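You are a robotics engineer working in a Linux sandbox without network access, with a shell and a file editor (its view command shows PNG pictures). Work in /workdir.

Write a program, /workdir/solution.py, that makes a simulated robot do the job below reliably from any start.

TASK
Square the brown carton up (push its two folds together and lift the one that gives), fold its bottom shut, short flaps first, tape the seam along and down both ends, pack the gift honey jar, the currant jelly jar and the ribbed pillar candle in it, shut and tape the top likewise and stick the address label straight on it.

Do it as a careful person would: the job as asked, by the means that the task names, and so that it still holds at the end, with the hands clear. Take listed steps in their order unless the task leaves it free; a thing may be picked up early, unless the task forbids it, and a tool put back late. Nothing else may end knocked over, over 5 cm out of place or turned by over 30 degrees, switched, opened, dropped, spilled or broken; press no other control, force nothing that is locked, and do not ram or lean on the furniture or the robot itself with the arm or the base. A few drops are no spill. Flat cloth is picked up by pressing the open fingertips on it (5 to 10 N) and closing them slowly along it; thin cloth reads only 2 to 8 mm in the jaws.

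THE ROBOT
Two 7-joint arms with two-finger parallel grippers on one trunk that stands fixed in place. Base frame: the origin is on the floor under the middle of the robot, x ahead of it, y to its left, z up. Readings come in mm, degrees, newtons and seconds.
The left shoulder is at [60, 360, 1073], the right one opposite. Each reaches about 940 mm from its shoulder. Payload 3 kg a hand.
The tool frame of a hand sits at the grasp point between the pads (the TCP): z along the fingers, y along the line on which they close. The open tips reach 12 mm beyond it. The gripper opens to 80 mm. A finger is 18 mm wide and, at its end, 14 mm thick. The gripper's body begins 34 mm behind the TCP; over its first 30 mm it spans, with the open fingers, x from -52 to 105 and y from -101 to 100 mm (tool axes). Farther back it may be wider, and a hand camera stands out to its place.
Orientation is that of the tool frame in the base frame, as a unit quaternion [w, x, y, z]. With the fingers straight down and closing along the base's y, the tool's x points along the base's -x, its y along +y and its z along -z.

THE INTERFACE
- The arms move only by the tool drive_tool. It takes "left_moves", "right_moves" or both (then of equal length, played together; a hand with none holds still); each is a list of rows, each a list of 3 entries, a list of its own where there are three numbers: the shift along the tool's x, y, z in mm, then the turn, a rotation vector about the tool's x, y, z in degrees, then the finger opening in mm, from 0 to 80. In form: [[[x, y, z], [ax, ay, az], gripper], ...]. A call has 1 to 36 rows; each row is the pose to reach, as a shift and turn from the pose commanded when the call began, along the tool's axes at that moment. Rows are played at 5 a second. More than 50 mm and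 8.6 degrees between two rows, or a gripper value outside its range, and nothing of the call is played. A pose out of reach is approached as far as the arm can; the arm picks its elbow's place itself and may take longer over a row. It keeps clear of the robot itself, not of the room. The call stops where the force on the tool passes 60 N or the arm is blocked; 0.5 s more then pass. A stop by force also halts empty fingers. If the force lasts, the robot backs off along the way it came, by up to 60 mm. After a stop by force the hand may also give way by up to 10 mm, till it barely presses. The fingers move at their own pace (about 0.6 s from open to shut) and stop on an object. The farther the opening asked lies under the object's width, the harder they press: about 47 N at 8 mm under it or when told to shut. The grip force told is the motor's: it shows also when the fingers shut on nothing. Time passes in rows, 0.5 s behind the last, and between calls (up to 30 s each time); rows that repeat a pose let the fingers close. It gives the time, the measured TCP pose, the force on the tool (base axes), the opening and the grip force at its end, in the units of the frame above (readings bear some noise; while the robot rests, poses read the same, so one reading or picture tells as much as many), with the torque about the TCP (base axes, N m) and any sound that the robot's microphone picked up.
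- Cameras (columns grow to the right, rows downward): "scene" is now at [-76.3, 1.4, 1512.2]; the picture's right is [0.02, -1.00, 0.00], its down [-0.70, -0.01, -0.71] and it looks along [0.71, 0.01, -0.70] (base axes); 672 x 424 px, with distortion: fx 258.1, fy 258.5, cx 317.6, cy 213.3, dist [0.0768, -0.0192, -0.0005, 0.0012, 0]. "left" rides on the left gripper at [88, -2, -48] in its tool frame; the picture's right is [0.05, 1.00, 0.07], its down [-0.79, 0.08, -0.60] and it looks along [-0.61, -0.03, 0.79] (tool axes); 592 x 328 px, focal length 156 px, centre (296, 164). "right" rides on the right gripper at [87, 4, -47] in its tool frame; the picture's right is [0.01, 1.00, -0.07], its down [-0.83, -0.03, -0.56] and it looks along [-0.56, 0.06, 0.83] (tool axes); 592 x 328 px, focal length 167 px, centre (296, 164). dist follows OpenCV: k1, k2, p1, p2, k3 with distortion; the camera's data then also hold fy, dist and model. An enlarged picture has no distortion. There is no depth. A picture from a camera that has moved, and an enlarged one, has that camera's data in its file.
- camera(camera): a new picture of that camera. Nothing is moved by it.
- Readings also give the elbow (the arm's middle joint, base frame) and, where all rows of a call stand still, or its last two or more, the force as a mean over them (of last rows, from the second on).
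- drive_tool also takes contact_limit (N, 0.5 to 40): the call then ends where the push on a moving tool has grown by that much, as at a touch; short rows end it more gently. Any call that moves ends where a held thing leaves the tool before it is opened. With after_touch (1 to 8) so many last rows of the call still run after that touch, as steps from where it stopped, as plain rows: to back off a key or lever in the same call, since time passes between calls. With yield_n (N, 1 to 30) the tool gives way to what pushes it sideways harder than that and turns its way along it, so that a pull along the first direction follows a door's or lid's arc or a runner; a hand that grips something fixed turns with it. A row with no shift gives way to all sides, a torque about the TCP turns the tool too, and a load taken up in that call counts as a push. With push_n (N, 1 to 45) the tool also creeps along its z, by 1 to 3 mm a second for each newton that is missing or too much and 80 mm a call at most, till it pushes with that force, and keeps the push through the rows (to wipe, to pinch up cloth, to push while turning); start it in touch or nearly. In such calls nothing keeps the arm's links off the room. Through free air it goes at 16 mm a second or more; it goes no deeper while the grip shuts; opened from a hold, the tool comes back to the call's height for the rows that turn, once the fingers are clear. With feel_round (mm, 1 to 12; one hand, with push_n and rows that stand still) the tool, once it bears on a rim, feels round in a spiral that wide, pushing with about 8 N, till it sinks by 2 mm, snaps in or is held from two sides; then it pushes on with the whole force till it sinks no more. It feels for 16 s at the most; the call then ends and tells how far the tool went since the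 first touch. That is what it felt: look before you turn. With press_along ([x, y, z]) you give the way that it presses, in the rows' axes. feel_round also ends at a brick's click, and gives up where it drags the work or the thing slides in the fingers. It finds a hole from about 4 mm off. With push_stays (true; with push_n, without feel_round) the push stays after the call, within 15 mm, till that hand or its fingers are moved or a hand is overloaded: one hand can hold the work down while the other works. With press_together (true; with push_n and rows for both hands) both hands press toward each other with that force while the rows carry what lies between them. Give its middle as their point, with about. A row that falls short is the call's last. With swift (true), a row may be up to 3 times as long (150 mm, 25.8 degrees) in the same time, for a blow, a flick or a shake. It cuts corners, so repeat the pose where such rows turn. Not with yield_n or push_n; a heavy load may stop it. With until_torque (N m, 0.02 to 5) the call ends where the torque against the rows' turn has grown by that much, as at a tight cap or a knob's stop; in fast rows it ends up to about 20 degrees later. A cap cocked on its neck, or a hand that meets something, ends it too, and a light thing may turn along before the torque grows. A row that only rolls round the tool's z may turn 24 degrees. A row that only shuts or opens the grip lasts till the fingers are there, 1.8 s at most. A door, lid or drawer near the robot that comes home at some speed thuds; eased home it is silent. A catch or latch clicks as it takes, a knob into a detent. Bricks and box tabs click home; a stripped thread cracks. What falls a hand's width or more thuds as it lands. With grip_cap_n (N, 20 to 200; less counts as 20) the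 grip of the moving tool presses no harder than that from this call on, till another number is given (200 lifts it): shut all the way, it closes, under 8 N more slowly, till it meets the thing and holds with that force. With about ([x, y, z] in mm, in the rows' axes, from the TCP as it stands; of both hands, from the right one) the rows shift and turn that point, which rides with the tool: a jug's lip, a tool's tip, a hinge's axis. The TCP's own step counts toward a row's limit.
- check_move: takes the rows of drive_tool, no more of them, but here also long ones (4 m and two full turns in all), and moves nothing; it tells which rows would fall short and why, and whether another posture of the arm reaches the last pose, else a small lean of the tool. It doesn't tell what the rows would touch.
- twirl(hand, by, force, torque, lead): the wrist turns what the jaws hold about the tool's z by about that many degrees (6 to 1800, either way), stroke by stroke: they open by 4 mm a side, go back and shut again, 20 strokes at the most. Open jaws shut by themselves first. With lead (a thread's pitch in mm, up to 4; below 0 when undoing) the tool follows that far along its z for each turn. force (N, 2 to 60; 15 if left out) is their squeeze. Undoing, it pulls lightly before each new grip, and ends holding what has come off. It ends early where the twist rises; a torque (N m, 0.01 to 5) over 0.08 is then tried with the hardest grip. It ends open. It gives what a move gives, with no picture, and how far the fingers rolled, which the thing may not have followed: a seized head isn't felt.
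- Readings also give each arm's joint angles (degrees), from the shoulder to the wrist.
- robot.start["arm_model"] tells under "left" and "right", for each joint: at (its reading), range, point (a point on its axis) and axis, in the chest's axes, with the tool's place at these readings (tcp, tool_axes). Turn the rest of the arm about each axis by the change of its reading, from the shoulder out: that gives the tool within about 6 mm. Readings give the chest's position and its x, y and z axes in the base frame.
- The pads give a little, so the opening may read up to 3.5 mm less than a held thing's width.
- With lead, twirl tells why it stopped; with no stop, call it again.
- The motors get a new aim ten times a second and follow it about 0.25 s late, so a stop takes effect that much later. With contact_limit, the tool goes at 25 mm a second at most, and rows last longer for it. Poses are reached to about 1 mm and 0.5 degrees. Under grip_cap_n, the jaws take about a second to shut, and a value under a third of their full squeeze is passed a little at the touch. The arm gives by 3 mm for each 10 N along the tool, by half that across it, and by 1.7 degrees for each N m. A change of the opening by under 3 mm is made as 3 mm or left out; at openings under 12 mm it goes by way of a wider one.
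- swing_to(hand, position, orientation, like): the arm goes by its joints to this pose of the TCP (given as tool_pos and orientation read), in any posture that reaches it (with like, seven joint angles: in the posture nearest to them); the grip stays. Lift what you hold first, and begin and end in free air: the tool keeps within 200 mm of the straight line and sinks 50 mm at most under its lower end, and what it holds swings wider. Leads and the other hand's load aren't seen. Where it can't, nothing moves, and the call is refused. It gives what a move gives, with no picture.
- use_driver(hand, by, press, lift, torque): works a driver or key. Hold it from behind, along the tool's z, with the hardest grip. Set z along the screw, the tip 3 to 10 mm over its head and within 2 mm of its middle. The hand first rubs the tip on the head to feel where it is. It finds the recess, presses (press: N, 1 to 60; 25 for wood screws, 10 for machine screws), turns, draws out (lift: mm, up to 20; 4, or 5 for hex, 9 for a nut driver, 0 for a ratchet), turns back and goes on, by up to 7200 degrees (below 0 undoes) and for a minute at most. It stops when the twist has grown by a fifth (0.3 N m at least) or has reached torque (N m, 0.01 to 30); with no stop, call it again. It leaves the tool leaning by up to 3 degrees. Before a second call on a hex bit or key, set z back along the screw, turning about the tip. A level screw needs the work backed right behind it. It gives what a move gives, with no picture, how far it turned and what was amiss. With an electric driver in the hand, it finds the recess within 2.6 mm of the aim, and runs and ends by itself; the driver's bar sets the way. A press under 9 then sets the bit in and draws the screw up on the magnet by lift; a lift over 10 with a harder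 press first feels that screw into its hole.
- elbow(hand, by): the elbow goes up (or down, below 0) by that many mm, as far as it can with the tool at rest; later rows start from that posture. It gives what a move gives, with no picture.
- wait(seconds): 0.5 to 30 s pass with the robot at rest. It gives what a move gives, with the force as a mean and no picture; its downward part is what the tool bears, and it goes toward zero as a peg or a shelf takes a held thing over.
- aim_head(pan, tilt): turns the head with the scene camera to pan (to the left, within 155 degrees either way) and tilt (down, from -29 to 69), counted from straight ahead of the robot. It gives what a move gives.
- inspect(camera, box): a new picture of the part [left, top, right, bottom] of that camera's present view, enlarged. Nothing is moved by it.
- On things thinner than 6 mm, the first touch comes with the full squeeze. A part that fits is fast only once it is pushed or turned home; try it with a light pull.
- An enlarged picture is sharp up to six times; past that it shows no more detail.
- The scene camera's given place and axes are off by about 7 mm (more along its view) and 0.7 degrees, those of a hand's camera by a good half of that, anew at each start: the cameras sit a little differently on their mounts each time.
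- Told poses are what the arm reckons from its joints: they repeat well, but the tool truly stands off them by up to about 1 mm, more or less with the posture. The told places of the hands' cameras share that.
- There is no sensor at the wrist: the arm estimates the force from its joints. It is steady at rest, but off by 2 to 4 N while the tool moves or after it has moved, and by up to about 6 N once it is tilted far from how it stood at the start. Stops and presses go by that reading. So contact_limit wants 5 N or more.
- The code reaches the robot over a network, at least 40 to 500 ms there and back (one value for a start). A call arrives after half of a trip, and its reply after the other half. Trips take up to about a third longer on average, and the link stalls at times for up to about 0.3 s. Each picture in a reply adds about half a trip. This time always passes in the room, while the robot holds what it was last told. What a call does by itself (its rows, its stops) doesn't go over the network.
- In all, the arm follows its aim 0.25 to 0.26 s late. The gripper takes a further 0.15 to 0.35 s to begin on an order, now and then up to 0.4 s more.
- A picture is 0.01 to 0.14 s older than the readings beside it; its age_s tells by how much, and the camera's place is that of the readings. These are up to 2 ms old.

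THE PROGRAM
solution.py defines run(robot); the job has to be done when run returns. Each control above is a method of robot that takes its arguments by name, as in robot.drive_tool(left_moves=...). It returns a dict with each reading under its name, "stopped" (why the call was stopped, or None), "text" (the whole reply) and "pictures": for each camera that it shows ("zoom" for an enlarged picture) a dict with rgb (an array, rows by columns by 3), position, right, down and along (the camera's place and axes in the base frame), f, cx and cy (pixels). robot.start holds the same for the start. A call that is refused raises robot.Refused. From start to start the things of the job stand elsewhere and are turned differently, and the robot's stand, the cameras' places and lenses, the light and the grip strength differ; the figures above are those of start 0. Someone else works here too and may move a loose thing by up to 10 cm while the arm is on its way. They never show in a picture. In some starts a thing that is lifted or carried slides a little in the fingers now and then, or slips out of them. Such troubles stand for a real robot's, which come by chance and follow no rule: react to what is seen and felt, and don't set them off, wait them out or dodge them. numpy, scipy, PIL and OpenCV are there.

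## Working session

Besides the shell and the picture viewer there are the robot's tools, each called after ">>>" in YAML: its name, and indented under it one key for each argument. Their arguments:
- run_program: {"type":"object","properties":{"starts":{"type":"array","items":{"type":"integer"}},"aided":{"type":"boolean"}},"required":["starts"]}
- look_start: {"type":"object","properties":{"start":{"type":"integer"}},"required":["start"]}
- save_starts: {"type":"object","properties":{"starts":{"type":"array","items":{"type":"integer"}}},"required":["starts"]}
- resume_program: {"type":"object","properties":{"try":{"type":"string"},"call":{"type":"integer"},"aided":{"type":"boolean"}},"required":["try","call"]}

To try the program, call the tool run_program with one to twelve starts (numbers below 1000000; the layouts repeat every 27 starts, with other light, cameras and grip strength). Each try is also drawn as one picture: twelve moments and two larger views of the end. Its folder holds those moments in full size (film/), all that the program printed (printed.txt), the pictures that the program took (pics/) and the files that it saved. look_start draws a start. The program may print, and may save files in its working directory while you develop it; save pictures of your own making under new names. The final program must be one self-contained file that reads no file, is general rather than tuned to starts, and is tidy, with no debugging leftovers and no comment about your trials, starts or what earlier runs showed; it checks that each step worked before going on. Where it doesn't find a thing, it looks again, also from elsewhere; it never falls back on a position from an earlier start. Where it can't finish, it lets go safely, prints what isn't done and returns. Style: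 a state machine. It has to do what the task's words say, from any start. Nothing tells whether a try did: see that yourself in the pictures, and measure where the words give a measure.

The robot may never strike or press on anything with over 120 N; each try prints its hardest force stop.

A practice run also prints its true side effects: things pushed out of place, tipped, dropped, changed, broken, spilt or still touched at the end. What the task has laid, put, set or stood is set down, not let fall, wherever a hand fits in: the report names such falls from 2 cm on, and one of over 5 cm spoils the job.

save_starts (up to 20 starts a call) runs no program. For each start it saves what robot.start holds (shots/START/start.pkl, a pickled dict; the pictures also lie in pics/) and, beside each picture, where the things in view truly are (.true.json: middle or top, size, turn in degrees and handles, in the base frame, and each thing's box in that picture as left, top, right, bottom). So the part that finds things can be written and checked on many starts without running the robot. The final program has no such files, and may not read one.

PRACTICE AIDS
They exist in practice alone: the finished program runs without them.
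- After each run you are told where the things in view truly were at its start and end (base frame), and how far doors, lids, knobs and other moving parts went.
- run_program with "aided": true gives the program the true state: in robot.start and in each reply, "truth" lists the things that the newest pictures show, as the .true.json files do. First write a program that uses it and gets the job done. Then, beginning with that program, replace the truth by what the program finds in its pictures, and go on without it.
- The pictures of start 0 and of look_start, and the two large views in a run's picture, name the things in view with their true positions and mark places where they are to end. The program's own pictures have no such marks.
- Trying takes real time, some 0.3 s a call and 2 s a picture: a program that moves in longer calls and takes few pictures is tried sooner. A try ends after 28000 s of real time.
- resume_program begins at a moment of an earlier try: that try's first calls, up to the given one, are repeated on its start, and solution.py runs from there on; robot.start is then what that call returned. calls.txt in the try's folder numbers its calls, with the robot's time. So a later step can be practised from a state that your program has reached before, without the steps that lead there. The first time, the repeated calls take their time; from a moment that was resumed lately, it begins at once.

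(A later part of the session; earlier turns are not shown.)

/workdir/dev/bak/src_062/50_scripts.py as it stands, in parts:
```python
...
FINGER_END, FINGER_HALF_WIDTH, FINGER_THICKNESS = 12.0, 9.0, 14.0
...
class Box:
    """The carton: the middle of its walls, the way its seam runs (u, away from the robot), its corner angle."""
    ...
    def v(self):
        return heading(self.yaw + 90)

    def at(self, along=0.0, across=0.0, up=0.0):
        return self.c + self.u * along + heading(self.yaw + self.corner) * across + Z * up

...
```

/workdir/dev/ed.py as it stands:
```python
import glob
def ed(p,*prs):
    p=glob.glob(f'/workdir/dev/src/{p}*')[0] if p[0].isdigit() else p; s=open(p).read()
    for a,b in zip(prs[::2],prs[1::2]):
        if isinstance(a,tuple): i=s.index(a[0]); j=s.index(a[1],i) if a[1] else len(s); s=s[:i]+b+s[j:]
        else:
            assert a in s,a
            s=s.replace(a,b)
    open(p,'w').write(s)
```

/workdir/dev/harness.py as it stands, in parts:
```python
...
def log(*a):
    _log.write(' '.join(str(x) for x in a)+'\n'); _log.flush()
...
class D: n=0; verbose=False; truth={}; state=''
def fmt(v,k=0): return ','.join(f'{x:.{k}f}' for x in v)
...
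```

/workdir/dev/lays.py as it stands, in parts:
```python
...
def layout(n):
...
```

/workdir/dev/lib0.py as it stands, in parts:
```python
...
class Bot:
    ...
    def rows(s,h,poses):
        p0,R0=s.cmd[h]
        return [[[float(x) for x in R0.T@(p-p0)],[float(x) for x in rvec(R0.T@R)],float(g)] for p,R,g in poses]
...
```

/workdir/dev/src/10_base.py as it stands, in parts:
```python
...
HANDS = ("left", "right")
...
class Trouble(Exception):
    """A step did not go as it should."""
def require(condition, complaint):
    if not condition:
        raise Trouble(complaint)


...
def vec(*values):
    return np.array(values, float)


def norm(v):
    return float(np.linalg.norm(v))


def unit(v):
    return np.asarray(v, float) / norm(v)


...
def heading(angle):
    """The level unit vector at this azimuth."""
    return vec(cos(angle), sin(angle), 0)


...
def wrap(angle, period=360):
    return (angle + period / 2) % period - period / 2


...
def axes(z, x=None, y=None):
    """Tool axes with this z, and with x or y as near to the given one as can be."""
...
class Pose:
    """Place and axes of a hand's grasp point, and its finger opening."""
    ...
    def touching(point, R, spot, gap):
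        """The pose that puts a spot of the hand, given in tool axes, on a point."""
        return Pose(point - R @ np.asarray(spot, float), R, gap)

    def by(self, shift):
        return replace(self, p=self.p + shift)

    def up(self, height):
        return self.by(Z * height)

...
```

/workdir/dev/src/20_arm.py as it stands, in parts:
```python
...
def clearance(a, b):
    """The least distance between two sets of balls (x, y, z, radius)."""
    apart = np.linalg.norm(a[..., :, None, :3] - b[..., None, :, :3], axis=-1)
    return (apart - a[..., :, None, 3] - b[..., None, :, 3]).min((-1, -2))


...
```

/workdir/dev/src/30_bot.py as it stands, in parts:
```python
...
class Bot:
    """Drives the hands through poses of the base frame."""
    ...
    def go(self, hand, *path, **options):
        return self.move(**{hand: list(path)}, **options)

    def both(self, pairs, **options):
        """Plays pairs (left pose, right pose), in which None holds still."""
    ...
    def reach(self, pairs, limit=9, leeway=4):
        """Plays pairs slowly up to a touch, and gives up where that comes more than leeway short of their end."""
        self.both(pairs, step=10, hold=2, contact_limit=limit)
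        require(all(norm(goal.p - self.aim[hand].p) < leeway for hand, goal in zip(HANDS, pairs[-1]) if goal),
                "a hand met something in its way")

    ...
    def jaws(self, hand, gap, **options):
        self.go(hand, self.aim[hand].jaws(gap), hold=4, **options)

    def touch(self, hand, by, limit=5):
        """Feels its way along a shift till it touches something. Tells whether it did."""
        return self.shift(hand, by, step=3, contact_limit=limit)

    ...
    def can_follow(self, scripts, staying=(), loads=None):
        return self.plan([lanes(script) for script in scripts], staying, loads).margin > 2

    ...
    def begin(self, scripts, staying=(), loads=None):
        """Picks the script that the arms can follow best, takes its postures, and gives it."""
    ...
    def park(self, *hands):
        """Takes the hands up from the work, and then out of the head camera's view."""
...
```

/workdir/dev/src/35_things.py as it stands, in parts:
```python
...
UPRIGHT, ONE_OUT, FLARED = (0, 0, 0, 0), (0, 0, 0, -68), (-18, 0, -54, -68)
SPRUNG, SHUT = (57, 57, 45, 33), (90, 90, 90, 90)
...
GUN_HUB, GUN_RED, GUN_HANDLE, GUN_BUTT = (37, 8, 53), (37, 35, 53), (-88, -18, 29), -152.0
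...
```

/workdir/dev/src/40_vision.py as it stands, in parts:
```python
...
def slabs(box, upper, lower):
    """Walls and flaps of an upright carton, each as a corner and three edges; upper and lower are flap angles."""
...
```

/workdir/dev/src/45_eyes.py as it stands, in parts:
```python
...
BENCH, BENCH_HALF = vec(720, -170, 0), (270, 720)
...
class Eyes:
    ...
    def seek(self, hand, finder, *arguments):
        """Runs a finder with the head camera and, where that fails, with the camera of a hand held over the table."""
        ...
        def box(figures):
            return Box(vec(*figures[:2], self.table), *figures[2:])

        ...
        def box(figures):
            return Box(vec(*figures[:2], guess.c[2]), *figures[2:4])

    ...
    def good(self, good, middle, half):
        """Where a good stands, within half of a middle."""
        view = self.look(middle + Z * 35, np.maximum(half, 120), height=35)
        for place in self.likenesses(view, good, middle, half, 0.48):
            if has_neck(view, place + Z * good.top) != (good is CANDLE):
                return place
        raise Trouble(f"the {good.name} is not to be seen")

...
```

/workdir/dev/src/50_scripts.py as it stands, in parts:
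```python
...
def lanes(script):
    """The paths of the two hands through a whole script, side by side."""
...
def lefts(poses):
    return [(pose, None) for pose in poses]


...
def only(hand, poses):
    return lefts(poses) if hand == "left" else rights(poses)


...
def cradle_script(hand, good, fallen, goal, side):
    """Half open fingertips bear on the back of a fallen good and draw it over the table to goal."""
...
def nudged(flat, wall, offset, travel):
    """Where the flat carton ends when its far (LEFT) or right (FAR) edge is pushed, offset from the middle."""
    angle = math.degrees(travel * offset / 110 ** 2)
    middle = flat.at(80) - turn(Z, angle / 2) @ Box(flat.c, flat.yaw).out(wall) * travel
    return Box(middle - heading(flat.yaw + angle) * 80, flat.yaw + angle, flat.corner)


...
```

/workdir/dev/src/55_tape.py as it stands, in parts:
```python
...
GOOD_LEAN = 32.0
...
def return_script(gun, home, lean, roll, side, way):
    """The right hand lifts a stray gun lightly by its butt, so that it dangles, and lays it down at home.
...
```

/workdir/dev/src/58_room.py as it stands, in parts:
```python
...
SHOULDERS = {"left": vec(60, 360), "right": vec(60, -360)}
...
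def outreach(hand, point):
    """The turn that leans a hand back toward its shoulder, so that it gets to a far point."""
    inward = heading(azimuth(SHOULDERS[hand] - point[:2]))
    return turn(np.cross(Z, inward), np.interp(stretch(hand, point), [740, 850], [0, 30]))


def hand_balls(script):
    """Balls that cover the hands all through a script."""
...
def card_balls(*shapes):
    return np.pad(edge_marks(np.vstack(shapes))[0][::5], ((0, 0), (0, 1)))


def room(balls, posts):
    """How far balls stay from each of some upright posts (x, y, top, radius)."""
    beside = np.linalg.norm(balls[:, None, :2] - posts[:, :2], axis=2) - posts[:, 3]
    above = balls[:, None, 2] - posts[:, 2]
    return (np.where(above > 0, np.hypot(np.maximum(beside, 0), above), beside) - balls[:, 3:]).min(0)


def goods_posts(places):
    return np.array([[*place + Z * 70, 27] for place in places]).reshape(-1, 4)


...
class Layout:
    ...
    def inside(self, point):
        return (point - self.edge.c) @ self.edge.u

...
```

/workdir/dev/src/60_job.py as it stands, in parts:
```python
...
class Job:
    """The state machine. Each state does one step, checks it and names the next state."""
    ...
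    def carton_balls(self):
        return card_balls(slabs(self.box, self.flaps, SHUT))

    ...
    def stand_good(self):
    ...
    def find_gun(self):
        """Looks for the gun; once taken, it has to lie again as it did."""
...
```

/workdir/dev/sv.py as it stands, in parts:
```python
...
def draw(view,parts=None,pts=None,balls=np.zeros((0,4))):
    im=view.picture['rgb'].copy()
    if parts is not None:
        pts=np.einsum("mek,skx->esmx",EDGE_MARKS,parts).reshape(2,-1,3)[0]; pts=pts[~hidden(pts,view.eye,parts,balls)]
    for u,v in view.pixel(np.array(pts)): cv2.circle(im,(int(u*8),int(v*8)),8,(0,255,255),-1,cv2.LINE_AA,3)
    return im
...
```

View /tmp/m.png

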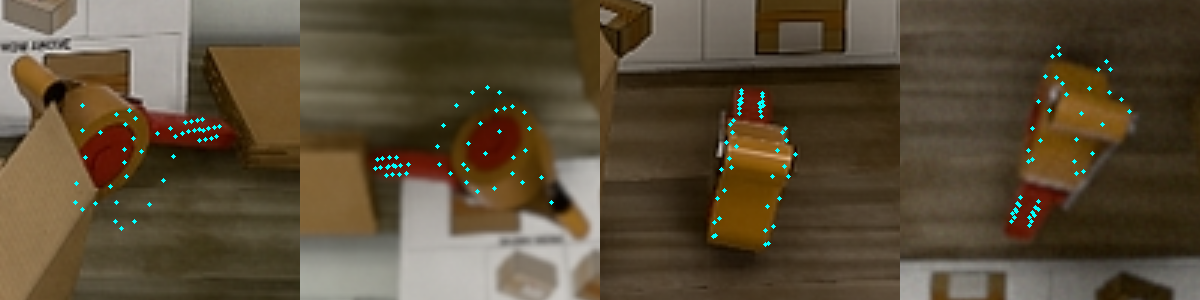

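```bash
cd /workdir/dev; cat > e1.py <<'EOF'
from ed import ed
ed('50', ('def cradle_script(','def nudged('),'''def draw_script(hand, top, goal, spin, gap, lean=0):
    """Fingertips bear on the top of a thing and draw it over the table to goal; spin is the hand's turn against it."""
    def bearing(box):
        R = outreach(hand, box.c, lean) @ axes(-Z, x=heading(box.yaw + spin))
        return Pose.touching(box.c, R, FINGER_END * Z, gap)

    start, end = bearing(top), bearing(goal)
    return {"approach": only(hand, [start.by(Z * 90 - start.R[:, 2] * 40), start.up(45)]),
            "draw": only(hand, [start, end]),
            "leave": only(hand, [end.up(3).jaws(3 * gap), end.up(130).jaws(3 * gap)])}


''')
ed('58','def outreach(hand, point):','def outreach(hand, point, more=0):','[740, 850], [0, 30]))','[740, 850], [0, 30]) + more)')
ed('45','[90], 0.5, edgewise','[90], 0.45, edgewise')
ed('60',('        script = bot.begin([cradle_script(','    def stand_good('),'''        back, end = (replace(box, c=box.at(up=good.body - 3)) for box in (fallen, goal))
        script = bot.begin([draw_script(hand, back, end, spin, 22) for hand in HANDS for spin in (0, 180)])
        self.draw(*lanes(script), script, good.name)
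        self.let_go_at = goal.c
        return "find_good"

''','    def carton_room(self):','''    def draw(self, hand, script, name):
        """Bears on a thing with the fingertips, and draws it over the table."""
        bot = self.bot
        end, clear = (script[part][-1][HANDS.index(hand)] for part in ("draw", "leave"))
        bot.both(script["approach"], hold=2)
        require(bot.touch(hand, -Z * 60), f"the {name} is not felt")
        bot.go(hand, end.up(bot.aim[hand].p[2] - end.p[2]), step=6, angle=4, hold=3, push_n=9)
        bot.jaws(hand, clear.gap)
        bot.both(script["leave"], step=15)
        bot.park(hand)

    def carton_room(self):''',
('    def find_gun(','        bot.both(script["approach"])\n        bot.reach(script["reach"])\n        bot.jaws("right", 0, grip_cap_n=20)'),'''    def find_gun(self):
        """Looks for the gun; once taken, it has to lie again as it did."""
        try:
            self.gun = gun = self.eyes.seek("right", self.eyes.gun, self.layout.edge)
        except Trouble:
            if self.gun_home:
                return "tip_gun"
            raise
        home = self.gun_home or gun
        if gun.corner != home.corner or norm(gun.c - home.c) > 22 or abs(wrap(gun.yaw - home.yaw)) > 13:
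            return "return_gun"
        self.gun_home = None
        return "fetch_gun" if self.holds_flaps else "check_tape"

    def beside_carton(self, scripts):
        """Those scripts in which the right hand keeps off the carton, with the left hand staying where it is."""
        return [{"stay": lefts([self.bot.aim["left"]]), **script} for script in scripts
                if clearance(hand_balls(script), self.carton_balls()) > 5]

    def draw_by_roll(self, top, shifts):
        scripts = [draw_script("right", top, replace(top, c=top.c + shift), spin, 0, lean)
                   for shift, lean, spin in product(shifts, (0, 25), (180, 140, 220, 90, 270, 0))]
        self.draw("right", self.bot.begin(self.beside_carton(scripts), ["left"]), "tape gun")

    def tip_gun(self):
        """Tips over a gun that has fallen on edge; onto its proper side, if there is room for it there."""
        gun = self.eyes.seek("right", self.eyes.gun_on_edge, self.layout.edge)
        self.draw_by_roll(Box(gun.at(-8, 0, 108), gun.yaw),
                          [shift for shift in (gun.v * -85, gun.v * 85) if self.layout.inside(gun.c + shift) > 30
                           and room(self.carton_balls(), goods_posts([gun.c + shift]))[0] > 20])
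        return "find_gun"

    def draw_gun(self):
        """Draws a stray gun, whose butt the hand cannot get at, toward the open table."""
        roll = Box(self.gun.at(*GUN_HUB), self.gun.yaw)
        goal = vec(BENCH[0], self.box.c[1] - 430, roll.c[2])
        goal += self.layout.edge.u * (110 - self.layout.inside(goal))
        self.draw_by_roll(roll, [unit(goal - roll.c) * min(140, norm(goal - roll.c))])
        return "find_gun"

    def return_gun(self):
        bot, toward = self.bot, np.sign((self.gun.c[:2] - SHOULDERS["right"]) @ self.gun.v[:2])
        for lean, roll in product((GOOD_LEAN, 0, -25), (0, 12 * toward, 22 * toward)):
            scripts = self.beside_carton([return_script(self.gun, self.gun_home, lean, roll, side, way)
                                          for side in (0, 1) for way in (0, 1)])
            if bot.can_follow(scripts, ["left"]):
                break
        else:
            return "draw_gun"
        script = bot.begin(scripts, ["left"])
''','card_balls(slabs(self.box, self.flaps, SHUT))\n','card_balls(slabs(self.box, self.flaps, SHUT if self.bottom_shut else UPRIGHT))\n',
'''"return_gun": "find_gun", "fetch_gun": "find_gun", "tape": "find_gun", "check_tape": "find_carton",
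         "turn_over"''','''"tip_gun": "find_gun", "draw_gun": "find_gun", "return_gun": "find_gun", "fetch_gun": "find_gun",
         "tape": "find_gun", "check_tape": "find_carton", "turn_over"''')
EOF
python e1.py; python lint.py 20; cat trg.py; sed -n 1,28p src/50_scripts.py; sed -n 1,9p src/30_bot.py
```

```text
[]
import sys,time
from st import *
import off
from off import *
(_,j),=states('109_start196/st_0491*'); off.bot=bot=j.bot
print(j.gun_home.c,j.gun_home.yaw,j.box.c)
def ok(gun):
    carton=card_balls(slabs(j.box,j.flaps,SHUT))
    toward = np.sign((gun.c[:2] - SHOULDERS["right"]) @ gun.v[:2])
    for lean, roll in product((GOOD_LEAN, 0, -25), (0, 12 * toward, 22 * toward)):
        scripts = [return_script(gun, j.gun_home, lean, roll, side, way) for side in (0, 1) for way in (0, 1)]
        scripts = [{"stay": lefts([bot.aim["left"]]), **s} for s in scripts if clearance(hand_balls(s), carton) > 5]
        if bot.can_follow(scripts, ["left"]): return f'{lean:.0f}/{abs(roll):.0f}'
    return '-'
t=time.time()
for x,y,yaw in ((652,-580,129),(809,-537,172)): print(ok(Box(vec(x,y,j.eyes.table),yaw,-90)),time.time()-t)
for x in (600,680,760):
  for y in (-450,-560,-680):
    print(x,y,[ok(Box(vec(x,y,j.eyes.table),yaw,-90)) for yaw in (90,130,170,210)],flush=True)


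# ---------------------------------------------------------------- the hands on the carton
# A script is a dict of named parts; a part is a list of (left pose, right pose), None holding still.

def lanes(script):
    """The paths of the two hands through a whole script, side by side."""
    pairs = [pair for part in script.values() for pair in part]
    paths = {}
    for hand, poses in zip(HANDS, zip(*pairs)):
        last = next((pose for pose in poses if pose), None)
        if last:
            paths[hand] = [last := pose or last for pose in poses]
    return paths


def lefts(poses):
    return [(pose, None) for pose in poses]


def rights(poses):
    return [(None, pose) for pose in poses]


def only(hand, poses):
    return lefts(poses) if hand == "left" else rights(poses)




# ---------------------------------------------------------------- moving the robot

PARKED = {"left": Pose(vec(400, 450, 1300), axes(-Z, y=Y), 80),
          "right": Pose(vec(400, -450, 1300), axes(-Z, y=Y), 80)}


@dataclass
```

```bash
cd /workdir/dev; cat > e1.py <<'EOF'
from ed import ed
ed('60','bot.both(script["bring"], step=30)','bot.both(script["bring"], step=30, hold=2)')
EOF
python e1.py; cat > x.py <<'EOF'
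D.drops=0
_pl=Bot._play
def _play(s,rows,options):
    if D.state=='fetch_gun' and any('"bring"' in (x.line or '') for x in traceback.extract_stack()):
        if not D.drops: D.rng=np.random.default_rng(int(abs(s.robot.start['right_tool_pos'][0]*10+s.now['clock']*100)))
        D.drops+=1; r=rows['right']; k=int(D.rng.uniform(0.05,1)*(len(r)-3))
        _pl(s,{'right':r[:k]+[p.jaws(34) for p in (r+r[-1:]*5)[k:k+5]]},options)
        log(f'drop: {k}/{len(r)} at {fmt(r[k].p)}'); D.state='dropped'
        s.jaws('right',0); raise Trouble('dropped')
    return _pl(s,rows,options)
Bot._play=_play
_step=Job.step
def step(s,state):
    if state=='fetch_gun':
        if D.drops>=4: return 'end'
        s.troubles.clear(); s.visits.clear()
    r=_step(s,state)
    if state=='find_gun' and D.drops: log(f'gun: {fmt(s.gun.c[:2])},{s.gun.yaw:.0f},{s.gun.corner:.0f} -> {r}@{D.n}')
    return r
Job.step=step
EOF
python b.py
```

```text
ok
```

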